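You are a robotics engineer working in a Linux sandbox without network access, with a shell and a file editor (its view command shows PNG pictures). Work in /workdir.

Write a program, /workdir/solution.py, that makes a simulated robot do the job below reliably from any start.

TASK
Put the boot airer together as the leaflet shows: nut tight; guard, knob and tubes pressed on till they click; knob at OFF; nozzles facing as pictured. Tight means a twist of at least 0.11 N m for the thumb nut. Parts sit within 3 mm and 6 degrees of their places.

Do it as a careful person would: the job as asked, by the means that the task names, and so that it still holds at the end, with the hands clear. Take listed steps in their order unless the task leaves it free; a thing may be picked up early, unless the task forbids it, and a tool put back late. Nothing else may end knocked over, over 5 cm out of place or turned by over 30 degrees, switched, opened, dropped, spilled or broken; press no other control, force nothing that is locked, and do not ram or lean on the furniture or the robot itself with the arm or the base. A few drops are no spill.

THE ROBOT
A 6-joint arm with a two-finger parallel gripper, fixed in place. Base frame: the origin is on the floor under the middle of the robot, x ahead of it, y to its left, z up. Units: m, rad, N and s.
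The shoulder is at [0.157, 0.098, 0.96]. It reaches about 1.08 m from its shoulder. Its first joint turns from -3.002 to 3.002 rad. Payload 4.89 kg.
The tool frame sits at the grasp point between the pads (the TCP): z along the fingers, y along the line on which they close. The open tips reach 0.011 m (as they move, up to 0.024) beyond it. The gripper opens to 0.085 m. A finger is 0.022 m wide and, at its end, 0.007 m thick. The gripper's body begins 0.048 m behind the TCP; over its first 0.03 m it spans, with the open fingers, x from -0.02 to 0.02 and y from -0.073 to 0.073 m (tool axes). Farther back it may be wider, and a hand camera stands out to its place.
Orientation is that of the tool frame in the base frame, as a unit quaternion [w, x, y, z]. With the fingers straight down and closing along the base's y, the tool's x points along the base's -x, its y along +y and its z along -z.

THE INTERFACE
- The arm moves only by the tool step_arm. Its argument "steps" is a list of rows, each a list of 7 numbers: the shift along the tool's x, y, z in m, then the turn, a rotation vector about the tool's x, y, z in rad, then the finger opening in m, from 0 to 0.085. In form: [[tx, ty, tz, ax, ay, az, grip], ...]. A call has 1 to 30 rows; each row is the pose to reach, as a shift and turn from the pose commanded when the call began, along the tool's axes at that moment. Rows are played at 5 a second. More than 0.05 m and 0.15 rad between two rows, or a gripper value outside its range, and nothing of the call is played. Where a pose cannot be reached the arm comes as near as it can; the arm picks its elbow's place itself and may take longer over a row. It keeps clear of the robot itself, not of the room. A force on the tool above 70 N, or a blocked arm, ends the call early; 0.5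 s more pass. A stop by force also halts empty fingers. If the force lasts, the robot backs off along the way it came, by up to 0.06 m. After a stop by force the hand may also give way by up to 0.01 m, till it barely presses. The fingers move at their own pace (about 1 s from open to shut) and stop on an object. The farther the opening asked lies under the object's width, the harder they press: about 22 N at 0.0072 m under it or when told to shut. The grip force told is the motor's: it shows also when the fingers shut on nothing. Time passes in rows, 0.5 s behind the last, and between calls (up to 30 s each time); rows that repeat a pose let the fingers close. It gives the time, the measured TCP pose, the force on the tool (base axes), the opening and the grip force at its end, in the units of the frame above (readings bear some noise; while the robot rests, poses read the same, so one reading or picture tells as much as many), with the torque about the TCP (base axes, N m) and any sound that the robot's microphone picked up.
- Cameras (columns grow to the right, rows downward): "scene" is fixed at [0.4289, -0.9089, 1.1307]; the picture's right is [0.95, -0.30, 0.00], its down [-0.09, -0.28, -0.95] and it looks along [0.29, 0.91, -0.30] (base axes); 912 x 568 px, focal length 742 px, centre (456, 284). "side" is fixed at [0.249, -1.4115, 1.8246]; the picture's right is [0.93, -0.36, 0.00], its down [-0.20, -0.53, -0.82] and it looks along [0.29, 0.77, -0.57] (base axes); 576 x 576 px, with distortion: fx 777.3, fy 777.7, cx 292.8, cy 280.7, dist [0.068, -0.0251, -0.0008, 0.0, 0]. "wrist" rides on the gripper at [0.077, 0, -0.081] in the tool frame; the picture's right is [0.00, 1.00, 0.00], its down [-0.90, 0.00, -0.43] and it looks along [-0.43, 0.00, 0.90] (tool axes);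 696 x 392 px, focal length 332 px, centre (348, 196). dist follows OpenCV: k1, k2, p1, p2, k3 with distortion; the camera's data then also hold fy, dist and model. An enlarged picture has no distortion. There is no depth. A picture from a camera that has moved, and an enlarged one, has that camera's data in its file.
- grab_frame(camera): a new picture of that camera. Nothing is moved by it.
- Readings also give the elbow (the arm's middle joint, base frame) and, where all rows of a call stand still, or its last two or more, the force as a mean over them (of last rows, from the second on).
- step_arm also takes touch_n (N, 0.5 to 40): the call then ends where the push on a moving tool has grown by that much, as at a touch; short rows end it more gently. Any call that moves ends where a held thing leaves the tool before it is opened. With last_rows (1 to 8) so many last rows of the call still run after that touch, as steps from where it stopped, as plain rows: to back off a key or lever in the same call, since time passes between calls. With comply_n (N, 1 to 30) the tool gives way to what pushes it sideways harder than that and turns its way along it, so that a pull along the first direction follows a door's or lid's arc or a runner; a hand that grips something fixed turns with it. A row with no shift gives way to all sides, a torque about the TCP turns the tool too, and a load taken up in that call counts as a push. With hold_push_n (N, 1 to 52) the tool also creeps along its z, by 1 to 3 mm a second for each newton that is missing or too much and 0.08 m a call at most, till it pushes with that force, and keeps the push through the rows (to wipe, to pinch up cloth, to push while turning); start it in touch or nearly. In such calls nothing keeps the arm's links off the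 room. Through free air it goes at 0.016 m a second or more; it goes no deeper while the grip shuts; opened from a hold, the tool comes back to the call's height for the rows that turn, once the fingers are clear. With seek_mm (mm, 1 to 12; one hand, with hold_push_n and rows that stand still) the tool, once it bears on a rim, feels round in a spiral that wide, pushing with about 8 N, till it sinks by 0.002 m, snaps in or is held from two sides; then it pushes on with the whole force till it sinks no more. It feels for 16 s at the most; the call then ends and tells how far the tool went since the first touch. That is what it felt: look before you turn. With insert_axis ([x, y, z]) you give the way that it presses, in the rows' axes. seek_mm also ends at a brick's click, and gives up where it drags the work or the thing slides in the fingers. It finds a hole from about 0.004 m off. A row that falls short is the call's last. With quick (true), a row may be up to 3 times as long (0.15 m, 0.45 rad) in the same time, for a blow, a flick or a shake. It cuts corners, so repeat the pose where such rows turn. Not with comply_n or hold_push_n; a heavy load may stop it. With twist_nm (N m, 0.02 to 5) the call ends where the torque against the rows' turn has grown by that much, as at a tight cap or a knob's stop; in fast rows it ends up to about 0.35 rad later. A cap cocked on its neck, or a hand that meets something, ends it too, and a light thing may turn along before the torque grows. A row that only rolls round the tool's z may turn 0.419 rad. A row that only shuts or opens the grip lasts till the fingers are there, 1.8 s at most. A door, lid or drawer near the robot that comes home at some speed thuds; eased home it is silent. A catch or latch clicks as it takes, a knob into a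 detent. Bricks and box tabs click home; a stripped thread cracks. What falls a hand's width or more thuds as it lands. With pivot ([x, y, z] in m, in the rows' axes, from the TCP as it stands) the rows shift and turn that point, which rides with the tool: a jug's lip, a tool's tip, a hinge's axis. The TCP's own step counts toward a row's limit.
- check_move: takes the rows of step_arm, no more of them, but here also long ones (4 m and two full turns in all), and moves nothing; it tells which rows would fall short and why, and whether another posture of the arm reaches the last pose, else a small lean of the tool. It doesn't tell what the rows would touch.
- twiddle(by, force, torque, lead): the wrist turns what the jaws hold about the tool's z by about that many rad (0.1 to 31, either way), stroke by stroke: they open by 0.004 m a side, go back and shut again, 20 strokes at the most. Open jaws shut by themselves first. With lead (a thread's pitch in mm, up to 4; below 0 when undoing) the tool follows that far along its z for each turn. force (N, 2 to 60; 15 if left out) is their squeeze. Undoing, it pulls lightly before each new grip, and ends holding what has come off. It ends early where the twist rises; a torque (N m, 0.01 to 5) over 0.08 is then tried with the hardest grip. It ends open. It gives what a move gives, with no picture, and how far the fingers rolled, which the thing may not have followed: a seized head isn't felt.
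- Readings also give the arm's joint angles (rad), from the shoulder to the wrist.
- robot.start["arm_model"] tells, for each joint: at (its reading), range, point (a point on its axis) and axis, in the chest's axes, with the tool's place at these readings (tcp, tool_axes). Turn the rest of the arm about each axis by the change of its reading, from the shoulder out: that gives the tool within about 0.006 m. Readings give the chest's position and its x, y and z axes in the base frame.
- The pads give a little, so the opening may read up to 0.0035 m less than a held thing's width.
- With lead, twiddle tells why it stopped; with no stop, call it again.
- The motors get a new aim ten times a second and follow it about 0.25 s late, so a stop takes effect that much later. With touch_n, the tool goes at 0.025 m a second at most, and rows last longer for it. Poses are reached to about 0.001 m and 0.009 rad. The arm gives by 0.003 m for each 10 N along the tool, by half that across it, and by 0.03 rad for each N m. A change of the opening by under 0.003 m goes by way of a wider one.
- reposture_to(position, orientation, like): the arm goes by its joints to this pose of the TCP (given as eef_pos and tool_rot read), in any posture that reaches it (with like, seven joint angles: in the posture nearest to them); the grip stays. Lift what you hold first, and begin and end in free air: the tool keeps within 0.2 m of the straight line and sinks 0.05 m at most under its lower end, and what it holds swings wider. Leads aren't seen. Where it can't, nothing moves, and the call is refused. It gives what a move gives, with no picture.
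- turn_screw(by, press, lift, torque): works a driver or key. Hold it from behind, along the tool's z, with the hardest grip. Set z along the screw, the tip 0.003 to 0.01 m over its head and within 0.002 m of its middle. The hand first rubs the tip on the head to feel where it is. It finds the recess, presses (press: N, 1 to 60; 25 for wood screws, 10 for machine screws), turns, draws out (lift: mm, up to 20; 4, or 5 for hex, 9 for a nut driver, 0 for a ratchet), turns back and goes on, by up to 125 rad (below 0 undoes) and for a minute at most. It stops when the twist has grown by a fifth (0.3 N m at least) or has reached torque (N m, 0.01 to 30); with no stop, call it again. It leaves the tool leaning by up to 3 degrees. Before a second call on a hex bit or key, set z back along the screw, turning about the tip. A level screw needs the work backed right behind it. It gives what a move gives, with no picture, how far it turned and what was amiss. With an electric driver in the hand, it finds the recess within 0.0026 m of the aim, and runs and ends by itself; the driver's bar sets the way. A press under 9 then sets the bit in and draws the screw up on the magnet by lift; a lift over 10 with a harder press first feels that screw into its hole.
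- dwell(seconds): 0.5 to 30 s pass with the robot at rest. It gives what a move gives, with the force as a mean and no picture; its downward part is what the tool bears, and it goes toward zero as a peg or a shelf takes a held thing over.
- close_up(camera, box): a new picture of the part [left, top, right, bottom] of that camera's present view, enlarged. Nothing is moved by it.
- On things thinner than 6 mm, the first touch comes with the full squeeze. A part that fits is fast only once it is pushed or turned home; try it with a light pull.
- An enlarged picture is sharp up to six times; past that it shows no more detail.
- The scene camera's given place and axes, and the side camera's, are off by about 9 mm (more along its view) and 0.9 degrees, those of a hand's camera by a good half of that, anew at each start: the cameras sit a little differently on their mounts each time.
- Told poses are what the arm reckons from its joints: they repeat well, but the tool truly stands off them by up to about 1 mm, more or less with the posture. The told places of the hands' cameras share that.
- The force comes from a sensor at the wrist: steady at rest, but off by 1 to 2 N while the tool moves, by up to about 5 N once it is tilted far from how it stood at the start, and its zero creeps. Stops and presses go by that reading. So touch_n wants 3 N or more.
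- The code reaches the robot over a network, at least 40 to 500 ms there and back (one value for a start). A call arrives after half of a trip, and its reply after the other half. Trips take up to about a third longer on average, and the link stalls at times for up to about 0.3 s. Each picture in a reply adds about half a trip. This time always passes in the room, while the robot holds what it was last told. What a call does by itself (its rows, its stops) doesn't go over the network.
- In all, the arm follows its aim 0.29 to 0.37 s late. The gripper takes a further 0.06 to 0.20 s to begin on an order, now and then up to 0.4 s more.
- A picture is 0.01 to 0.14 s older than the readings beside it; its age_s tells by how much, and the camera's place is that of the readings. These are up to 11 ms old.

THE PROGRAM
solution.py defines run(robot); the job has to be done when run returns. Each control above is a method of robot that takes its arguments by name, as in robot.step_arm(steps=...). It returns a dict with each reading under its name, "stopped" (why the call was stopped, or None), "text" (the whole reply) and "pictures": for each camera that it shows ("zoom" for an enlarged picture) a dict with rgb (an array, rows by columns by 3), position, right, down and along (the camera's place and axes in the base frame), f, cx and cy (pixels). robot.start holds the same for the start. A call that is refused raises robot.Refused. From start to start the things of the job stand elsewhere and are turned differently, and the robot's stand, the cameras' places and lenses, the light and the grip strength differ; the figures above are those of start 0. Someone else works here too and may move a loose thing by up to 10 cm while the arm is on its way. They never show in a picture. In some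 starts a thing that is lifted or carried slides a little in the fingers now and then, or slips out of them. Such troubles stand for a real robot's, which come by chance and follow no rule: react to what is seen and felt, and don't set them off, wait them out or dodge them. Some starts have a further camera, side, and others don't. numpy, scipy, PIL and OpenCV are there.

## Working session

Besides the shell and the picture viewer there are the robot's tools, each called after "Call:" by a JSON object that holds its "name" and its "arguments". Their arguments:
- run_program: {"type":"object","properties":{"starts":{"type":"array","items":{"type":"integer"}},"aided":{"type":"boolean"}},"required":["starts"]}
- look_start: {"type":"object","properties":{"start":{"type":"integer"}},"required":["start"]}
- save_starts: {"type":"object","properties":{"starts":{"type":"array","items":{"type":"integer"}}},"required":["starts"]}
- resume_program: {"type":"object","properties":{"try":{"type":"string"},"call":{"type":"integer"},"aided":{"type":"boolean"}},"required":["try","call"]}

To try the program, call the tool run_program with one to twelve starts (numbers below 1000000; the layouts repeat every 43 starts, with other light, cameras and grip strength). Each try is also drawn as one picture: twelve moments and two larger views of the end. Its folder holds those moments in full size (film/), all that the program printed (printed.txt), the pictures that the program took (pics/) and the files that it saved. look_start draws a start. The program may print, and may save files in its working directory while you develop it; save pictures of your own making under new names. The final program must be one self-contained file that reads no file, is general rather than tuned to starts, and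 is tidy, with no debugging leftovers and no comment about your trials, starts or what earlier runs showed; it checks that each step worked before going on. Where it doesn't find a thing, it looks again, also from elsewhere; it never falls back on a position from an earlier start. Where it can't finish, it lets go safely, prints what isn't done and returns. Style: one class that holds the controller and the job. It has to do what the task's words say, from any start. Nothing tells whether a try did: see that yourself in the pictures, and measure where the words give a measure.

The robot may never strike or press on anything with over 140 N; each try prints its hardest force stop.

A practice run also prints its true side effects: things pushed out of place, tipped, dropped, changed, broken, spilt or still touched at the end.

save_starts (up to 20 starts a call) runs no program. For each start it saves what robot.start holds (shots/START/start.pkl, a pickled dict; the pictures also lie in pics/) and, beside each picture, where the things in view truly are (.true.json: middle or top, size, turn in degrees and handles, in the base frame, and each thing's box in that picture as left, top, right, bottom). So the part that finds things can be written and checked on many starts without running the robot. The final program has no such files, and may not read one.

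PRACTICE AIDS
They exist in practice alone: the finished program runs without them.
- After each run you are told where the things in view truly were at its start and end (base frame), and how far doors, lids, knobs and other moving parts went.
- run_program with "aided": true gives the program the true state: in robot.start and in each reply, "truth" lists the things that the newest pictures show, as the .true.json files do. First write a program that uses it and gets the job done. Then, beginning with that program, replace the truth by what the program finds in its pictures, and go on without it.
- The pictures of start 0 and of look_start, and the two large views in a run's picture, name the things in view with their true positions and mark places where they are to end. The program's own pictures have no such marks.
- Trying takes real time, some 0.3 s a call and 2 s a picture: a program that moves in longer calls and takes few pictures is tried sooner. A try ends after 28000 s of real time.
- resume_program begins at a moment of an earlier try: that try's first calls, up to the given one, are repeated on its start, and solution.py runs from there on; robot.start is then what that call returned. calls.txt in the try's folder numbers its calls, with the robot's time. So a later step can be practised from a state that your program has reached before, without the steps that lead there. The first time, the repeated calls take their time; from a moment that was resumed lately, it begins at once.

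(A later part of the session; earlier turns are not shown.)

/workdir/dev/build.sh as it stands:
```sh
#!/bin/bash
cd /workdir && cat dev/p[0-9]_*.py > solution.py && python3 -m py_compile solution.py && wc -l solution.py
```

```bash
cd /workdir; cat dev/p4_job.py
```

```text
    # ------------------------------------------------------------- knowing the bench

    def __init__(self, robot):
        self.robot, self.sounds, self.bias = robot, "", np.zeros(6)
        self.shots = 0  #DEV
        self.note(robot.start)
        self.opening, self.load = OPEN, None
        self.mount, self.cast, self.white = np.eye(4), np.ones(3, np.float32), 210.0
        self.lens = self.as_view(robot.start["pictures"]["wrist"], self.width)
        self.base = self.board = None
        self.parts, self.leaflet = [], []
        self.doubt, self.chance = 0, np.random.default_rng(0)

    def log(self, *words):  #DEV
        with open("log.txt", "a") as f:  #DEV
            print(f"{self.now['clock']:.0f} #{self.shots}", *words, file=f)  #DEV
  #DEV
    def tell(self, pose, frame):  #DEV
        d = inv(frame) @ pose  #DEV
        return "[" + " ".join(f"{v:.1f}" for v in d[:3, 3] / MM) + " | " + " ".join(f"{v:.1f}" for v in rotvec(d) / DEG) + "]"  #DEV
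  #DEV
    def keep(self, tag, kind, before, pose, quality, views):  #DEV
        import pickle  #DEV
        with open("fits.pkl", "ab") as f:  #DEV
            pickle.dump(dict(tag=tag, kind=kind.name, before=before, pose=pose, quality=quality, views=[v.number for v in views], width=self.width, tool=self.tool, base=self.base, board=self.board, mount=self.mount, cast=self.cast, white=self.white, bias=self.bias, leaflet=[b.points for b in self.leaflet], parts=[(p.kind.name, p.pose, p.seat) for p in self.parts]), f)  #DEV
  #DEV
    def floors(self):
        """The solids that parts rest on, which the fingers may come close to."""
        return moved(self.board, BOARD[:1] + SEAL_STANDS + ROOM[:1]) + moved(self.base, HEATER)

    def clutter(self, but=None):
        """All other solids, save the part in the hand and the one given."""
        return (moved(self.board, BOARD[5:] + ROOM[1:]) + self.leaflet
                + [body for part in self.parts if part is not but and part is not self.load
                   for body in moved(part.pose, part.kind.bodies)])

    def obstacles(self, but=None):
        return self.floors() + self.clutter(but)

    def find_base(self):
        for y, pitch in [(0.1, 12), (0.3, 12), (-0.15, 12), (0.1, -5), (0.1, 25)]:
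            self.glide(shift(HOME[0], y, HOME[2]) @ turn(Y * -pitch * DEG) @ DOWN)
            view = self.look()
            self.base = self.board = self.spot_base(view)
            if self.base is not None:
                return view
        raise Setback("the heater base was not found")

    def tour(self, stops):
        """Pictures from the camera stops; after a setback the stops are shifted a little."""
        self.opening = OPEN
        offset = min(self.doubt, 3) * self.chance.uniform(-0.02, 0.02, 3) * [1, 1, 0]
        return [self.look() for eye, target, yaw in stops
                if self.gaze(apply(self.board, eye + offset), apply(self.board, target), yaw)]

    def survey(self, views=()):
        self.find_parts([*views, *self.tour(SURVEY)])

    def get_bearings(self):
        """Finds the base, calibrates the hand camera on it and finds the parts."""
        views = [self.find_base()]
        self.leaflet = moved(self.board, LEAFLET_ZONE)
        for self.doubt in range(3):
            views += self.tour(CALIBRATION)
            if self.solve_mount(views):
                break
        else:
            raise Setback("the hand camera could not be calibrated")
        self.board, self.doubt = self.base, 0
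        overview = self.tour(SURVEY)
        self.solve_mount(views + overview)
        self.board = self.base
        self.learn_cast(views + overview)
        leaflet = self.find_leaflet(overview[:5])
        if leaflet is not None:
            self.leaflet = moved(leaflet, LEAFLET_STAND)
        self.find_parts(views + overview)
        self.log("base", self.tell(self.base, np.eye(4)), "mount", self.tell(self.mount, np.eye(4)), leaflet is not None)  #DEV

    # -------------------------------------------------------------- handling parts

    def close_look(self, kind, pose, margin=0.008):
        middle = apply(pose, kind.middle)
        points = apply(pose, kind.points)
        return self.look(points + unit(points - middle) * margin)

    def refit(self, part, start, views, nudges, spread, axes=np.eye(4)):
        """Fits a part near a pose, trying nudged starts as long as the fit is poor."""
        kind, middle = part.kind, apply(start, part.kind.middle)
        hiders = self.in_the_way(self.obstacles(part), views, middle, kind.size + 0.01)
        best = start, 0.0
        for way, spin in [(0 * Z, 0 * Z), *nudges]:
            pose = shift(way * MM) @ about(middle, spin * DEG) @ start
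            pose, quality = self.fit(kind, pose, views, hiders, 5, spread, axes)
            if kind is KNOB:
                pose = self.aim_knob(pose, views)
            pose, quality = self.fit(kind, pose, views, hiders, 2.5, spread, axes)
            if quality > best[1] + 0.03:
                best = pose, quality
            if best[1] > 0.75:
                break
        return best

    def inspect(self, part, views):
        """Measures a loose part in close views; tells whether it is about where it was thought to be."""
        nudges = [(0 * Z, s * 25 * axis) for axis in (X, Y) for s in (-1, 1)]
        nudges += [(s * 7 * axis, 0 * Z) for axis in (X, Y) for s in (-1, 1)]
        pose, quality = self.refit(part, part.pose, views, nudges, (8, 8, 3, 10, 10, 20))
        self.log("  inspect", round(quality, 2), self.tell(pose, part.pose), self.tell(pose, self.board)); self.keep("inspect", part.kind, part.pose, pose, quality, views)  #DEV
        if quality < 0.45:
            raise Setback(f"the {part.kind.name} is not where it was")
        before, part.pose = part.pose, self.settled(part.kind, pose)
        return norm(apply(part.pose, part.kind.points) - apply(before, part.kind.points)).max() < 3 * MM

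    def pick(self, plan, planner):
        """Looks closely at a part, plans anew if need be, and takes it. Gives the plan that was used."""
        part, views = plan.part, []
        for _ in range(4):
            self.log("plan", part.kind.name, round(plan.cost, 1), plan.info, plan.goal if len(plan.goal) == 2 else "aside")  #DEV
            part.pose, self.opening = plan.frame, plan.opening
            far, near = (part.pose @ plan.grasp @ shift(-Z * back) for back in (0.13, HOVER))
            if not views and self.is_clear(line(near, far, 0.02)) and self.route(far):
                self.travel(far)
                views.append(self.close_look(part.kind, part.pose))
                if not self.inspect(part, views):
                    plan = planner()
                    if plan is None:
                        break
                    continue
                self.glide(part.pose @ plan.grasp @ shift(-Z * HOVER))
            else:
                self.travel(near)
            views.append(self.close_look(part.kind, part.pose))
            if self.inspect(part, views):
                self.take(plan)
                return plan
            plan = planner()
            if plan is None:
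                break
        raise Setback(f"no way was found to take the {part.kind.name}")

    def take(self, plan):
        part = plan.part
        grasp = part.pose @ plan.grasp
        close = grasp @ shift(-Z * 0.03)
        self.glide(close)
        if self.glide(grasp, 0.005, touch_n=5) and norm(self.tool[:3, 3] - grasp[:3, 3]) > 2.5 * MM:
            self.glide(close)
            raise Setback(f"the fingers met something at the {part.kind.name}")
        self.grip(plan.width - SQUEEZE)
        self.log("  grip", self.tell(self.tool, grasp), self.width, self.now["grip_force"])  #DEV
        if abs(self.width - plan.width) > 4.5 * MM:
            self.grip(plan.opening)
            self.glide(close)
            raise Setback(f"the {part.kind.name} was missed")
        self.load, part.hold, part.opening = part, inv(plan.grasp), plan.opening
        self.glide(shift(Z * 0.03) @ self.tool, 0.012)

    def check_hold(self):
        """Measures how the part sits in the fingers; gives how far it has slid."""
        part = self.load
        if self.width < self.opening + 1.5 * MM:
            raise Setback(f"the {part.kind.name} slipped from the fingers")
        start = self.tool @ part.hold
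        view = self.close_look(part.kind, start, 0.012)
        across, along = self.tool[:3, 1], start[:3, 2]
        axes = np.eye(4)
        axes[:3, :3] = np.c_[unit(np.cross(across, along)), across, along]
        nudges = [(way * size, 0 * Z) for way in (along, axes[:3, 0]) for size in (-7, 7)]
        nudges += [(0 * Z, across * s * 14) for s in (-1, 1)] + [(-14 * Z, 0 * Z)]
        pose, quality = self.refit(part, start, [view], nudges, (5, 1.5, 5, 2, 6, 10), axes)
        self.log("  hold", round(quality, 2), self.tell(pose @ inv(part.hold), self.tool), self.width); self.keep("hold", part.kind, start, pose, quality, [view])  #DEV
        if quality < 0.4:
            return 0.0
        part.hold = inv(self.tool) @ pose
        return norm(pose[:3, 3] - start[:3, 3])

    def let_go(self):
        part, self.load = self.load, None
        part.pose = self.tool @ part.hold
        self.grip(part.opening)
        self.glide(self.tool @ shift(-Z * HOVER), 0.02)

    def set_down(self, place):
        """Stands the held part at a pose on the bench."""
        self.travel(shift(Z * 0.03) @ place @ inv(self.load.hold))
        self.check_hold()
        self.glide(shift(-Z * 3 * MM) @ place @ inv(self.load.hold), 0.003, touch_n=4)
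        self.let_go()

    def move_aside(self, part, suits=lambda place: True):
        """Moves a part to a clear patch that suits; tells whether there was one."""
        for place in self.free_places(part):
            plan = self.plan_moving(part, place)
            if plan and suits(place):
                carry = place @ inv(part.pose)
                self.set_down(self.pick(plan, lambda: self.plan_moving(part, carry @ part.pose)).goal)
                return True
        return False

    def make_reachable(self, part, step, spots):
        """Lays an awkward part where it can be taken well, or else moves a neighbour away."""
        def suits(place):
            before, part.pose = part.pose, place
            plan = self.plan_fitting(part, step, spots, AWKWARD - 1)
            part.pose = before
            return plan is not None

        if self.move_aside(part, suits):
            return True
        middle = apply(part.pose, part.kind.middle)
        neighbours = sorted((other for other in self.parts if other is not part and not other.seat),
                            key=lambda other: norm(other.pose[:3, 3] - middle) - other.kind.height)
        return any(self.move_aside(other, lambda place: norm(place[:3, 3] - middle) > 0.13)
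                   for other in neighbours[:2] if norm(other.pose[:3, 3] - middle) < 0.13)

    # ---------------------------------------------------------------- fitting parts

    def height(self):
        """How high the held part's underside is over the board."""
        return (inv(self.base) @ self.tool @ self.load.hold)[2, 3]

    def lower(self, height, force, pace=0.003):
        """Lowers the held part straight down to a height or till it pushes with the force."""
        stopped = self.glide(shift(self.base[:3, 2] * (height - self.height())) @ self.tool, pace, touch_n=force)
        self.log("  lower", force, stopped, self.tell(self.tool @ self.load.hold, self.base), self.width)  #DEV
        return stopped

    def insert(self, step, spot, yaw):
        """Brings the held part over its mate and feels it in, down to where it is let go."""
        def over(offset, height):
            return shift(offset) @ self.seat_pose(spot, yaw, height) @ inv(self.load.hold)

        self.travel(over(0 * Z, step.hover))
        self.sounds = ""
        for offset in [0 * Z, 0 * Z, *circle(1.3, 0, 6), *circle(2.6, 0, 8)]:
            if self.check_hold() > 3 * MM:
                self.glide(over(offset, step.hover))
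                self.check_hold()
            if posture(over(offset, step.release)) is None:
                break
            self.glide(over(offset, step.mouth + 4 * MM))
            self.glide(over(offset, step.mouth + 4 * MM))
            self.lower(step.release - (0 if step.kind is COLLAR else 4 * MM), 5)
            if "snap" in self.sounds or self.height() < max(step.mouth - 5 * MM, step.release + 3.5 * MM):
                return
            self.glide(over(offset, step.hover))
        raise Setback(f"the {step.kind.name} would not go on")

    def press_home(self, step):
        """Presses the held part on till it clicks; without a click, a light pull has to show it fast."""
        for force in (10, 18, 26, 35):
            if "snap" in self.sounds:
                return
            self.lower(self.height() - 0.004 - force * 0.0003, force, 0.002)
        if "snap" not in self.sounds and not self.glide(shift(Z * 0.004) @ self.tool, 0.001, touch_n=4):
            raise Setback(f"the {step.kind.name} did not click")

    def tighten(self, nut):
        """Starts the held nut on its thread, then runs it down tight from straight above."""
        axis = self.seat_pose(MOTOR, 0, 0)[:3, 3]
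        stroke = [shift(-Z * PITCH * spin / 2 / np.pi) @ about(axis, -Z * spin) @ self.tool
                  for spin in np.arange(1, 20) * 0.135]
        stroke = list(takewhile(lambda pose: posture(pose) is not None, stroke))
        self.play(stroke)
        height = min(self.height(), 0.086)
        self.log("  started", len(stroke), self.height(), self.now["contact_force"], self.now["ft_torque"])  #DEV
        self.load = None
        self.grip(0.036)
        self.glide(self.seat_pose(MOTOR, 0, height) @ self.grasp_pose(PINCHES[NUT][0], 0, 0))
        for _ in range(5):
            self.note(self.robot.twiddle(by=31, force=15, torque=TIGHT, lead=PITCH / MM))
            self.log("  twiddle", self.tell(self.tool, self.base), self.now["stopped"], self.now["text"][:400].replace("\n", "; "), self.now["text"][-300:].replace("\n", "; "), list(self.now))  #DEV
            if self.now["stopped"]:
                break
        self.grip(0.036)
        self.glide(self.tool @ shift(-Z * HOVER))

    def is_seated(self, part, step, spot, yaw):
        """Looks at a part that was put on; keeps its pose as seen and tells whether it sits right."""
        seat = self.seat_pose(spot, yaw, step.seat)
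        if part.kind.period:
            seat = seat @ turn(Z * rotvec(inv(seat) @ part.pose)[2] * (step.yaws is None))
        views = [self.close_look(part.kind, seat, 0.012)]
        nudges = [(Z * up, 0 * Z) for up in (6, 12, 18, 24)]
        pose, quality = self.refit(part, seat, views, nudges, (0.5, 0.5, 8, 3, 3, 20))
        self.log("  seated", round(quality, 2), self.tell(pose, seat)); self.keep("seated", part.kind, seat, pose, quality, views)  #DEV
        part.pose = seat
        return True

    def fit_next(self, step, spots):
        """Fits one more part of a step, the most awkward first, or makes it easier to take."""
        parts = [part for part in self.parts if part.kind is step.kind and not part.seat]
        if not parts:
            raise Setback(f"a {step.kind.name} was not found")
        plans = [plan for plan in (self.plan_fitting(part, step, spots, AWKWARD) for part in parts) if plan]
        if not plans and self.make_reachable(parts[0], step, spots):
            return
        plan = max(plans, key=lambda plan: plan.cost) if plans else self.plan_fitting(parts[0], step, spots)
        if plan is None:
            raise Setback(f"the {step.kind.name} cannot be taken")
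        part = plan.part
        spot, yaw = self.pick(plan, lambda: self.plan_fitting(part, step, spots)).goal
        self.insert(step, spot, yaw)
        if step.clicks:
            self.press_home(step)
        if part.kind is NUT:
            self.tighten(part)
        else:
            self.let_go()
        if self.is_seated(part, step, spot, yaw):
            part.seat = spot

    def recover(self):
        """Frees the hand after a setback."""
        if self.load and self.width > self.opening + 1.5 * MM:
            self.set_down(self.load.pose)
        self.load = None

    def free_spots(self, step):
        taken = [part.seat for part in self.parts if part.kind is step.kind]
        return [spot for spot in step.spots if spot not in taken]

    def do_step(self, step):
        self.doubt, fresh = 0, True
        for _ in range(3 * len(step.spots) + 4):
            try:
                if not fresh:
                    self.recover()
                    self.survey()
                self.fit_next(step, self.free_spots(step))
                fresh = True
            except Setback as setback:
                print(f"Trying again: {setback}.")
                self.log("SETBACK", setback)  #DEV
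                self.doubt, fresh = self.doubt + 1, False
            if not self.free_spots(step):
                return
        raise Setback(f"the {step.kind.name} could not be fitted")

    def work(self):
        try:
            self.get_bearings()
            for step in STEPS:
                self.do_step(step)
        except Setback as setback:
            print(f"Stopped: {setback}.")
            self.recover()
        self.opening = OPEN
        self.travel(shift(HOME) @ DOWN)
        missing = [f"{len(self.free_spots(step))} {step.kind.name}" for step in STEPS if self.free_spots(step)]
        print("Not fitted: " + ", ".join(missing) + "." if missing else "The boot airer is assembled.")


def run(robot):
    Assembler(robot).work()
```

```bash
cd /workdir; cat dev/p2_see.py
```

```text
class Assembler:
    """The arm's controller and the assembly job."""

    # ------------------------------------------------------------------ pictures

    def as_view(self, picture, opening):
        told = shift(picture["position"])
        u, _, v = np.linalg.svd(np.array([picture[k] for k in ("right", "down", "along")]).T)
        told[:3, :3] = u @ v
        return Record(rgb=np.ascontiguousarray(picture["rgb"]), told=told, pose=told @ self.mount,
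                      f=picture["f"], centre=np.array([picture["cx"], picture["cy"]]) - 0.5,
                      tool=told @ inv(CAMERA), fingers=hand(round(opening / MM))[:8])

    @staticmethod
    def project(view, points):
        local = (points - view.pose[:3, 3]) @ view.pose[:3, :3]
        return local[..., :2] / np.maximum(local[..., 2:], 0.005) * view.f + view.centre

    @staticmethod
    def framed(view, pixels, border=2):
        (height, width), u, v = view.rgb.shape[:2], pixels[..., 0], pixels[..., 1]
        return (u > border) & (v > border) & (u < width - 1 - border) & (v < height - 1 - border)

    @staticmethod
    def sample(image, pixels):
        return cv2.remap(image, np.asarray(pixels, np.float32), None, cv2.INTER_LINEAR,
                         borderMode=cv2.BORDER_REPLICATE)

    def outline_mask(self, view, bodies, pose):
        mask = np.zeros(view.rgb.shape[:2], np.uint8)
        for body in bodies:
            pixels = self.project(view, apply(pose, body.points)).round().astype(np.int32)
            cv2.fillConvexPoly(mask, cv2.convexHull(pixels), 1)
        return mask

    def likeness(self, rgb, colour):
        """How well each pixel matches a colour, from 0 to 1."""
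        rgb = rgb.astype(np.float32) / self.cast + 8
        hue, vivid, light = cv2.split(cv2.cvtColor(rgb, cv2.COLOR_RGB2HSV))
        if colour in HUES:
            bounds, least = HUES[colour]
            match = np.interp(wrap(hue - 120, 360) + 120, bounds, (0, 1, 1, 0))
            match *= ramp(vivid, least, least + 0.1)
        else:
            match = np.interp(light / self.white, SHADES[colour], (0, 1, 1, 0)) * ramp(vivid, 0.28, 0.18)
            match *= ramp((rgb[..., 0] + rgb[..., 2]) / rgb[..., 1], 1.76, 1.88)
        return match.astype(np.float32)

    # ------------------------------------------------- heater base and calibration

    def dark_spots(self, view):
        """Round dark patches with white all about them: their pixels and radii."""
        grey = cv2.GaussianBlur(view.rgb, (0, 0), 0.7).min(2)
        white = np.percentile(grey, 97)
        spots = []
        for level in (0.62, 0.45):
            contours, _ = cv2.findContours((grey < level * white).astype(np.uint8), cv2.RETR_LIST,
                                           cv2.CHAIN_APPROX_NONE)
            for contour in contours:
                area = -cv2.contourArea(contour, True)
                if not 25 < area < 12000:
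                    continue
                centre, axes, _ = cv2.fitEllipse(contour)
                around = centre + (contour[:, 0] - centre) * 1.6
                if (min(axes) > 0.45 * max(axes) and area > 0.7 * axes[0] * axes[1]
                        and np.median(self.sample(grey, around[None])) > 0.62 * white
                        and all(norm(spot[:2] - centre) > 4 for spot in spots)):
                    spots.append(np.r_[centre, max(axes) / 2])
        return np.reshape(spots, (-1, 3))

    def spot_base(self, view):
        """The base's rough pose from the pattern of its motor disc and spigot holes, or None."""
        spots = self.dark_spots(view)
        eye = view.pose[:3, 3]
        rays = np.c_[(spots[:, :2] - view.centre) / view.f, np.ones(len(spots))] @ view.pose[:3, :3].T
        rays /= -rays[:, 2:]
        pattern = np.vstack([HOLES, np.array([*MOTOR, 58]) * MM])
        radii = np.array([9, 9, 9, 9, 27]) * MM
        best, found = 3.0, None
        for i, j, a, b in product(range(len(spots)), range(len(spots)), range(4), range(4)):
            if i == j or a >= b:
                continue
            ratio = complex(*(rays[i] - rays[j])[:2]) / complex(*(HOLES[a] - HOLES[b])[:2])
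            if abs(np.angle(ratio)) > 60 * DEG or not 0.2 < 1 / abs(ratio) < 0.8:
                continue
            pose = shift(eye + rays[i] / abs(ratio)) @ turn(Z * np.angle(ratio)) @ shift(-HOLES[a])
            points = apply(pose, pattern)
            miss = norm(self.project(view, points)[:, None] - spots[:, :2])
            size = view.f * radii / apply(inv(view.pose), points)[:, 2]
            alike = np.abs(np.log(spots[:, 2] / size[:, None])) < 0.4
            score = (ramp(miss, 8, 2) * alike).max(1).sum()
            if score > best:
                best, found = score, pose
        return found

    def hole_pixels(self, view, base):
        """The middles of the spigot holes that show cleanly: (hole number, pixel) pairs."""
        spots = self.dark_spots(view)
        grey = view.rgb.astype(np.float32).mean(2)
        offsets = np.arange(-2, 2.01, 0.25)
        found = []
        for number, hole in enumerate(HOLES if len(spots) else []):
            middle = self.project(view, apply(base, hole))
            ring = self.project(view, apply(base, hole + circle(9, 0))) - middle
            spot = spots[np.argmin(norm(spots[:, :2] - middle))]
            if norm(spot[:2] - middle) > 3.5 * spot[2] or abs(np.log(spot[2] / norm(ring).max())) > 0.3:
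                continue
            normal = unit((np.roll(ring, 1, 0) - np.roll(ring, -1, 0))[:, ::-1] * [1, -1])
            normal *= np.sign((normal * ring).sum())
            design, fit = np.c_[normal, np.ones(len(ring))], np.r_[spot[:2], 0]
            for _ in range(4):
                lines = (fit[:2] + ring)[:, None] + normal[:, None] * (offsets + fit[2])[:, None]
                rise = np.maximum(np.diff(self.sample(grey, lines)), 0) ** 2 + 1e-6
                edge = rise @ (offsets[1:] - 0.125) / rise.sum(1)
                step = np.linalg.lstsq(design, edge, rcond=None)[0]
                fit += step
            if np.std(edge - design @ step) < 0.25 and self.framed(view, fit[:2] + ring).all():
                found.append((number, fit[:2]))
        return found

    def solve_mount(self, views):
        """Fits the base's pose and the hand camera's true mounting together."""
        seen = [(view, self.hole_pixels(view, self.base)) for view in views]
        seen = [(view, [n for n, _ in holes], np.array([p for _, p in holes]))
                for view, holes in seen if holes]
        if len(seen) < 5:
            return False

        def unpack(x):
            return shift(x[:3]) @ self.base @ turn(x[3:6]), shift(x[6:9]) @ turn(x[9:])

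        def errors(x):
            base, mount = unpack(x)
            rows = [base[:2, 2] / 0.0015, x[6:9] / 0.008, x[9:] / 0.01]
            for view, numbers, pixels in seen:
                view.pose = view.told @ mount
                miss = self.project(view, apply(base, HOLES[numbers])) - pixels
                rows += [miss.mean(0) / 0.2, (miss - miss.mean(0)).ravel() / 0.08]
            return np.concatenate(rows)

        result = least_squares(errors, np.zeros(12), x_scale=MM)
        result = least_squares(errors, result.x, x_scale=MM, loss="soft_l1", f_scale=1.5)
        self.base, self.mount = unpack(result.x)
        for view in views:
            view.pose = view.told @ self.mount
        return np.median(np.abs(result.fun)) < 2

    def learn_cast(self, views):
        """Takes the camera's colour cast from the base's white deck."""
        deck = apply(self.base, np.array(list(product((-5, 10, 25), range(-90, 91, 10), [DECK]))) * MM)
        colours = np.vstack([self.sample(v.rgb, self.project(v, deck)[None])[0] for v in views])
        colours = colours[(colours.min(1) > 90) & (colours.max(1) < 250)]
        if len(colours):
            self.cast = np.median(colours / colours.mean(1, keepdims=True), 0).astype(np.float32)
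            self.white = float(np.median(colours))

    # ------------------------------------------------------- fitting parts to views

    def contour(self, view, kind, pose, hiders):
        """A part's outline and marks where they show: points, picture normals and which are marks."""
        eye = view.pose[:3, 3]
        own = moved(pose, kind.bodies)
        spacing = kind.size / 16 * view.f / norm(pose[:3, 3] - eye)
        points, normals, owner = [], [], []
        for number, body in enumerate(own):
            pixels = self.project(view, body.points)
            order = cv2.convexHull(pixels.astype(np.float32), returnPoints=False).ravel()
            order = np.r_[order, order[0]]
            loop, sides = body.points[order], np.diff(pixels[order], axis=0)
            length = np.r_[0, np.cumsum(norm(sides))]
            at = np.interp(np.arange(spacing / 2, length[-1], spacing)[:200], length, np.arange(len(loop)))
            side = at.astype(int)
            points.append(loop[side] + (loop[side + 1] - loop[side]) * (at - side)[:, None])
            normals.append(unit(sides[side, ::-1] * [1, -1]))
            owner += [number] * len(side)
        points, normals = np.vstack(points), np.vstack(normals)
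        free = (np.isinf(crossing(own, eye, points)) | np.eye(len(own), dtype=bool)[owner]).all(1)

        spots = apply(pose, kind.marks[:, :3])
        bright, face = kind.marks[:, 3:6] @ pose[:3, :3].T, kind.marks[:, 6:] @ pose[:3, :3].T
        pixels = self.project(view, spots)
        across = unit((self.project(view, spots + np.cross(bright, face) * MM) - pixels)[:, ::-1] * [1, -1])
        across *= np.sign((across * (self.project(view, spots + bright * MM) - pixels)).sum(1))[:, None]
        facing = (unit(eye - spots) * face).sum(1) > 0.3
        facing &= crossing(own, eye, spots, -0.5 * MM).min(1) > 1

        points = np.vstack([points[free], spots[facing]])
        normals = np.vstack([normals[free], across[facing]])
        marked = np.arange(len(points)) >= free.sum()
        cover = crossing(hiders + moved(view.tool, view.fingers), eye, points, MM).min(1)
        shown = ((1 - cover) * norm(points - eye) < 4 * MM) & self.framed(view, self.project(view, points))
        return points[shown], normals[shown], marked[shown], shown.mean()

    def edge_offsets(self, view, kind, pixels, normals, marked, reach):
        """How far along each normal the picture's best matching edge lies, and how clear it is."""
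        step = max(reach / 10, 0.45)
        offsets = np.arange(-14, 15) * step
        lines = pixels[:, None] + normals[:, None] * offsets[:, None]
        aside = (normals[:, ::-1] * [1, -1])[:, None] * max(1, step)
        rgb = np.mean([self.sample(view.rgb, lines + k * aside) for k in (-1, 0, 1)], 0, np.float32)
        like = cv2.blur(self.likeness(rgb, kind.colours[-1]), (3, 1))
        inner, outer = like[:, :-6], like[:, 6:]
        change = rgb[:, 4:-2] - rgb[:, 2:-4] + 0.5 * (rgb[:, 5:-1] - rgb[:, 1:-5])
        rise = change.mean(2)
        tint = norm(change - rise[..., None])
        slope = np.where(marked[:, None], np.maximum(rise, 0), np.hypot(rise, 1.5 * tint))
        clear = slope / (slope + 0.09 * self.white)
        clear *= np.where(marked[:, None], 1, (0.1 + 0.9 * inner) * (1 - 0.7 * outer))
        best = np.argmax((clear * (1 - 0.4 * np.linspace(-1, 1, 23) ** 2))[:, 1:-1], 1) + 1
        near = np.abs(np.arange(23) - best[:, None]) <= 3
        weights = near * slope ** 3 + 1e-9
        return weights @ offsets[3:-3] / weights.sum(1), ramp(clear[np.arange(len(best)), best], 0.1, 0.4)

    def fit(self, kind, pose, views, hiders, reach=6, spread=(20, 20, 20, 30, 30, 30), axes=np.eye(4)):
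        """Refines a part's pose by its edges. Gives the pose and the share of edges that agree.

        reach: how far to search (mm). spread: how far the pose may be off (mm, degrees) in the axes.
        """
        start, quality = pose, 0.0
        prior = np.kron(np.eye(2), axes[:3, :3].T) / (np.repeat([MM, DEG], 3) * spread)[:, None]
        for span in np.r_[reach, np.geomspace(reach, 1.2, 6), 1.2] * MM:
            middle = apply(pose, kind.middle)
            rows = [prior]
            sides = [prior @ np.r_[apply(start, kind.middle) - middle, rotvec(start @ inv(pose))]]
            agree = []
            for view in views:
                points, normals, marked, _ = self.contour(view, kind, pose, hiders)
                if len(points) < 8:
                    continue
                pixels = self.project(view, points)
                scale = view.f / norm(middle - view.pose[:3, 3])
                miss, clear = self.edge_offsets(view, kind, pixels, normals, marked, span * scale)
                nudges = [np.tile(e, (len(points), 1)) for e in (X, Y, Z)]
                nudges += [np.cross(e, points - middle) for e in (X, Y, Z)]
                slopes = ((self.project(view, points + np.array(nudges) * MM) - pixels) * normals).sum(2)
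                weights = clear / (1 + (miss / max(0.35 * span * scale, 1)) ** 2) ** 2
                weights = np.sqrt(weights) / np.hypot(0.9, 0.4 * MM * scale)
                rows.append(slopes.T / MM * weights[:, None])
                sides.append(miss * weights)
                agree += list(clear * ramp(np.abs(miss) / np.hypot(1.0, 0.6 * MM * scale), 1.5, 0.7))
            step = np.linalg.lstsq(np.vstack(rows), np.concatenate(sides), rcond=None)[0]
            if not kind.period:
                step[3:] -= pose[:3, 2] * (pose[:3, 2] @ step[3:])
            pose = shift(step[:3]) @ about(middle, step[3:]) @ pose
            quality = np.sum(agree) / max(len(agree), 25)
        return pose, quality

    @staticmethod
    def in_the_way(bodies, views, point, radius):
        """Those of the bodies that may hide something near the point."""
        hit = np.min([crossing(bodies, view.pose[:3, 3], point[None], radius)[0] for view in views], 0)
        return [body for body, enter in zip(bodies, hit) if enter < 1.1]

    # ---------------------------------------------------------- finding the parts

    def colour_space(self, views, solids):
        """For each colour, the share of views in which each cell over the bench shows it."""
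        shares = np.zeros((7, *GRID), np.float32)
        seen = np.full(GRID, 0.8, np.float32)
        cells = np.indices(GRID).reshape(3, GRID[0], -1).transpose(1, 2, 0) * CELL + CORNER
        cells = np.ascontiguousarray(cells, np.float32)
        for view in views:
            local = cv2.transform(cells, (inv(view.pose) @ self.board)[:3])
            pixels = local[..., :2] / np.maximum(local[..., 2:], 0.01) * view.f + np.float32(view.centre)
            height, width = view.rgb.shape[:2]
            rays = (np.indices((width // 4, height // 4)).T.reshape(-1, 2) * 4 + 1.5 - view.centre) / view.f
            depth = crossing(solids + moved(view.tool, view.fingers), view.pose[:3, 3],
                             apply(view.pose, np.c_[rays, np.ones(len(rays))]), 2 * MM).min(1)
            depth = cv2.resize(np.minimum(depth, 9).reshape(height // 4, -1), (width, height),
                               interpolation=cv2.INTER_NEAREST)
            shown = self.framed(view, pixels) & (local[..., 2] < self.sample(depth, pixels))
            seen += shown.reshape(GRID)
            smooth = cv2.GaussianBlur(view.rgb, (0, 0), 0.7)
            for colour in range(7):
                like = cv2.blur(self.likeness(smooth, colour), (3, 3))
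                shares[colour] += (self.sample(like, pixels) * shown).reshape(GRID)
        return shares / seen

    def guesses(self, kind, shares, ground, count):
        """The likeliest resting poses for a kind of part, by how well its shape fills its colour."""
        border = np.array([20, 20, 32])
        space = np.pad(np.minimum(shares[kind.colours].sum(0), 1), border[:, None])
        cells = np.argwhere(cv2.dilate(shares[kind.colours[0]].max(2), np.ones((9, 9))) > 0.45)
        cells = cells[np.all((cells > 4) & (cells < np.array(GRID[:2]) - 5), axis=1)]
        cells = np.c_[cells, ground[tuple(cells.T)]]
        strides = np.array(space.strides) // space.itemsize
        origins = (cells + border) @ strides

        def filling(probes):
            offsets = (probes[probes[:, 2] > 0] / CELL).round().astype(int) @ strides
            return space.ravel()[origins[:, None] + offsets].mean(1)

        found = []
        for number, rest in enumerate(kind.rests):
            span = (np.pi if kind.reversible else 2 * np.pi) if number else max(kind.period, DEG)
            yaws = np.arange(0, span, 12 * DEG)
            poses = [turn(Z * yaw) @ rest for yaw in yaws]
            scores = np.array([filling(apply(pose, kind.inside)) - 0.8 * filling(apply(pose, kind.outside))
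                               for pose in poses])
            for _ in range((count + 1) * (3 if span > 2 else 1) + 1):
                if scores.max(initial=0) < 0.06:
                    break
                best, cell = np.unravel_index(scores.argmax(), scores.shape)
                found.append(self.board @ shift(cells[cell] * CELL + CORNER) @ poses[best])
                distance = norm((cells - cells[cell])[:, :2]) * CELL
                scores[np.ix_(np.abs(wrap(yaws - yaws[best], span)) < span / 7, distance < 0.02)] = 0
                scores[:, distance < 0.035] *= 0.75
        return found

    def aim_knob(self, pose, views):
        """Turns a knob's pose so that its x lies along the white pointer."""
        spokes = np.stack([circle(radius, 18.4, 72) for radius in range(4, 14)])
        glow = np.zeros(72)
        for view in views:
            pixels = self.project(view, apply(pose, spokes))
            glow += (self.sample(view.rgb, pixels).min(2) * self.framed(view, pixels)).sum(0)
        return pose @ turn(Z * np.argmax(glow + np.roll(glow, 1) + np.roll(glow, -1)) * 5 * DEG)

    def match(self, kind, guess, views, bodies):
        """Fits a rough guess to the views that show it best: the pose and its quality."""
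        middle = apply(guess, kind.middle)
        hiders = self.in_the_way(bodies, views, middle, kind.size)
        ranked = sorted([(self.contour(view, kind, guess, hiders)[3], view) for view in views
                         if self.framed(view, self.project(view, middle))],
                        key=lambda entry: -entry[0] / norm(entry[1].pose[:3, 3] - middle))
        views = [view for share, view in ranked[:5] if share > 0.35]
        if len(views) < 2 or max(share for share, _ in ranked) < 0.65:
            return guess, 0.0
        pose, quality = self.fit(kind, guess, views, hiders, 8, (20, 20, 1, 1.5, 1.5, 30))
        if kind is KNOB:
            pose = self.aim_knob(pose, views)
        return self.fit(kind, pose, views, hiders, 5) if quality > 0.15 else (pose, quality)

    def find_leaflet(self, views):
        hiders = moved(self.base, HEATER[:1])
        for yaw, y in product((0, 8, -8), (0, -0.06, 0.06, -0.12, 0.12, -0.18, 0.18)):
            pose = self.board @ shift(0.162, y, -0.0045) @ turn(Z * yaw * DEG)
            for reach in (35, 12):
                pose, quality = self.fit(LEAFLET, pose, views, hiders, reach, (30, 30, 0.5, 0.1, 0.1, 10))
            if quality > 0.65:
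                return pose
        return None

    def find_parts(self, views):
        """Finds anew every part that is not yet fitted."""
        self.parts = [part for part in self.parts if part.seat]
        fitted = [body for part in self.parts for body in moved(part.pose, part.kind.bodies)]
        shares = self.colour_space(views, moved(self.base, HEATER[:2]) + self.leaflet + fitted)
        floors = BOARD[:1] + SEAL_STANDS + moved(inv(self.board) @ self.base, HEATER[:1])
        columns = np.indices((*GRID[:2], 1)).reshape(3, -1).T * CELL + CORNER
        ground = np.maximum(1 - crossing(floors, Z * 20, columns).min(1), 0) * 20 / CELL
        ground = ground.round().astype(int).reshape(GRID[:2])
        for kind, count in STOCK:
            wanted = count - sum(part.kind is kind for part in self.parts)
            doubtful = []
            for guess in self.guesses(kind, shares, ground, wanted) if wanted else []:
                if wanted and self.vacant(kind, guess):
                    pose, quality = self.match(kind, guess, views, self.obstacles())
                    if quality > 0.8:
                        wanted -= self.admit(kind, pose, quality)
                    elif quality > 0.42:
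                        doubtful.append((pose, quality))
            for pose, quality in sorted(doubtful, key=lambda entry: -entry[1]):
                if wanted:
                    wanted -= self.admit(kind, pose, quality)

    def vacant(self, kind, pose, but=None):
        core = np.c_[apply(pose, (kind.inside + kind.middle) / 2), np.zeros(len(kind.inside))]
        others = [body for part in self.parts if part is not but and not part.seat
                  for body in moved(part.pose, part.kind.bodies)]
        return gap(core, others + self.leaflet + moved(self.base, HEATER[:1])) > -3 * MM

    def admit(self, kind, pose, quality):
        if not self.vacant(kind, pose):
            return False
        self.parts.append(Record(kind=kind, pose=self.settled(kind, pose, 9, 4), seat=None))
        self.parts[-1].quality = quality; self.log('found', kind.name, round(quality, 2), self.tell(pose, self.board))  #DEV
        return True

    def settled(self, kind, pose, tilt=4, sink=2.5):
        """Stands a part squarely on what is under it, if it is within tilt (degrees) and sink (mm) of that."""
        if kind.reversible and pose[2, 2] < -0.7:
            pose = pose @ about(kind.middle, X * np.pi)
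        upright = about(apply(pose, kind.middle), swing(pose[:3, 2], self.board[:3, 2])) @ pose
        height = (inv(self.board) @ upright)[2, 3] / MM
        level = min((BENCH, 0, 8, DECK), key=lambda level: abs(level - height))
        if angle(pose[:3, 2], Z) < tilt * DEG and abs(level - height) < sink:
            return shift(Z * (level - height) * MM) @ upright
        return pose
```

```bash
cd /workdir; bash dev/build.sh
```

```text
1390 solution.py
```

Call:
{"name": "run_program", "arguments": {"starts": [5,17]}}

```text
start 5: the program crashed; ended at 2243 s after 1298 calls; force stops 0; side effects: none; picture: runs/012_start5/film.png
truly, at the start (base frame, m): heater base middle [0.625, -0.015, 0.793], turned -90.0 degrees; fan wheel middle [0.628, 0.309, 0.759], turned 84.0 degrees; air filter middle [0.417, -0.08, 0.758], turned 163.0 degrees; seal ring middle [0.413, 0.295, 0.761], turned -90.0 degrees; boot nozzle middle [0.55, 0.191, 0.779], turned 111.0 degrees; drip collar middle [0.378, 0.406, 0.758], turned -12.0 degrees; seal ring middle [0.413, -0.325, 0.761], turned -90.0 degrees; boot nozzle middle [0.72, -0.239, 0.779], turned -8.0 degrees; drip collar middle [0.546, -0.438, 0.758], turned -13.0 degrees; seal ring middle [0.413, 0.22, 0.761], turned -90.0 degrees; mitten nozzle middle [0.719, 0.215, 0.789], turned -91.0 degrees; seal ring middle [0.413, -0.25, 0.761], turned -90.0 degrees; mitten nozzle middle [0.496, -0.254, 0.789], turned -113.0 degrees; thumb nut middle [0.49, 0.246, 0.755], turned 163.0 degrees; fan guard middle [0.48, 0.044, 0.775], turned -172.0 degrees; timer knob middle [0.375, -0.192, 0.759], turned 9.0 degrees
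truly, at the end (base frame, m): heater base middle [0.625, -0.015, 0.793], turned -90.0 degrees; fan wheel middle [0.585, 0.026, 0.819], turned 90.0 degrees; air filter middle [0.585, 0.025, 0.855], turned 163.0 degrees; seal ring middle [0.594, -0.156, 0.82], turned -69.0 degrees; boot nozzle middle [0.55, 0.191, 0.779], turned 111.0 degrees; drip collar middle [0.378, 0.406, 0.758], turned -12.0 degrees; seal ring middle [0.675, 0.047, 0.807], turned -106.0 degrees; boot nozzle middle [0.72, -0.239, 0.779], turned -8.0 degrees; drip collar middle [0.546, -0.438, 0.758], turned -13.0 degrees; seal ring middle [0.675, -0.078, 0.825], turned -155.0 degrees; mitten nozzle middle [0.719, 0.215, 0.789], turned -91.0 degrees; seal ring middle [0.605, 0.114, 0.807], turned 120.0 degrees; mitten nozzle middle [0.496, -0.254, 0.789], turned -113.0 degrees; thumb nut middle [0.585, 0.025, 0.834], turned 164.0 degrees; fan guard middle [0.585, 0.025, 0.829], turned -169.0 degrees; timer knob middle [0.579, -0.067, 0.813], turned -90.0 degrees
Trying again: the seal ring slipped from the fingers.
Trying again: the arm was stopped on its way.
Trying again: the arm was stopped on its way.
Trying again: the arm was stopped on its way.
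Trying again: the seal ring was missed.
Trying again: the seal ring was missed.
Trying again: the seal ring was missed.
Trying again: the seal ring was missed.
Trying again: the seal ring slipped from the fingers.
Trying again: the seal ring slipped from the fingers.
Trying again: the seal ring was missed.
Trying again: the arm was stopped on its way.
Trying again: the short tube would not go on.
Trying again: the short tube would not go on.
Trying again: the short tube would not go on.
Trying again: the short tube would not go on.
Trying again: the short tube would not go on.
Trying again: the short tube would not go on.
Trying again: the arm was stopped on its way.
Trying again: the short tube would not go on.
Trying again: the arm was stopped on its way.
Stopped: the short tube could not be fitted.
Traceback (most recent call last):
  File "solution.py", line 1390, in run
    Assembler(robot).work()
    ~~~~~~~~~~~~~~~~~~~~~^^
  File "solution.py", line 1384, in work
    self.travel(shift(HOME) @ DOWN)
    ~~~~~~~~~~~^^^^^^^^^^^^^^^^^^^^
  File "solution.py", line 893, in travel
    raise Setback("the arm was stopped on its way")
<run_path>.Setback: the arm was stopped on its way

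start 17: the program ran to its end; ended at 841 s after 426 calls; force stops 0; side effects: none; picture: runs/012_start17/film.png
truly, at the start (base frame, m): heater base middle [0.675, 0.085, 0.793], turned -90.0 degrees; fan wheel middle [0.481, 0.225, 0.759], turned 175.0 degrees; air filter middle [0.435, 0.006, 0.758], turned -149.0 degrees; seal ring middle [0.463, 0.395, 0.761], turned -90.0 degrees; boot nozzle middle [0.668, 0.379, 0.779], turned -20.0 degrees; drip collar middle [0.436, 0.47, 0.758], turned -126.0 degrees; seal ring middle [0.463, -0.225, 0.761], turned -90.0 degrees; boot nozzle middle [0.642, -0.194, 0.779], turned 92.0 degrees; drip collar middle [0.544, -0.332, 0.758], turned 14.0 degrees; seal ring middle [0.463, 0.32, 0.761], turned -90.0 degrees; mitten nozzle middle [0.758, 0.312, 0.789], turned 51.0 degrees; seal ring middle [0.463, -0.15, 0.761], turned -90.0 degrees; mitten nozzle middle [0.71, -0.294, 0.789], turned 54.0 degrees; thumb nut middle [0.416, 0.119, 0.755], turned 142.0 degrees; fan guard middle [0.515, 0.108, 0.775], turned 121.0 degrees; timer knob middle [0.437, -0.281, 0.759], turned -125.0 degrees
truly, at the end (base frame, m): heater base middle [0.675, 0.085, 0.793], turned -90.0 degrees; fan wheel middle [0.635, 0.125, 0.819], turned -180.0 degrees; air filter middle [0.636, 0.125, 0.855], turned -149.0 degrees; seal ring middle [0.725, 0.148, 0.807], turned -89.0 degrees; boot nozzle middle [0.711, 0.147, 0.946], turned -90.0 degrees; drip collar middle [0.725, 0.023, 0.818], turned -127.0 degrees; seal ring middle [0.725, 0.024, 0.807], turned -89.0 degrees; boot nozzle middle [0.711, 0.024, 0.946], turned -90.0 degrees; drip collar middle [0.725, 0.147, 0.818], turned 15.0 degrees; seal ring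 middle [0.655, -0.043, 0.807], turned -148.0 degrees; mitten nozzle middle [0.655, 0.214, 0.911], turned 90.0 degrees; seal ring middle [0.655, 0.213, 0.807], turned -90.0 degrees; mitten nozzle middle [0.655, -0.042, 0.911], turned 90.0 degrees; thumb nut middle [0.635, 0.125, 0.834], turned 143.0 degrees; fan guard middle [0.635, 0.125, 0.829], turned 121.0 degrees; timer knob middle [0.629, 0.033, 0.813], turned -91.0 degrees
The boot airer is assembled.
```

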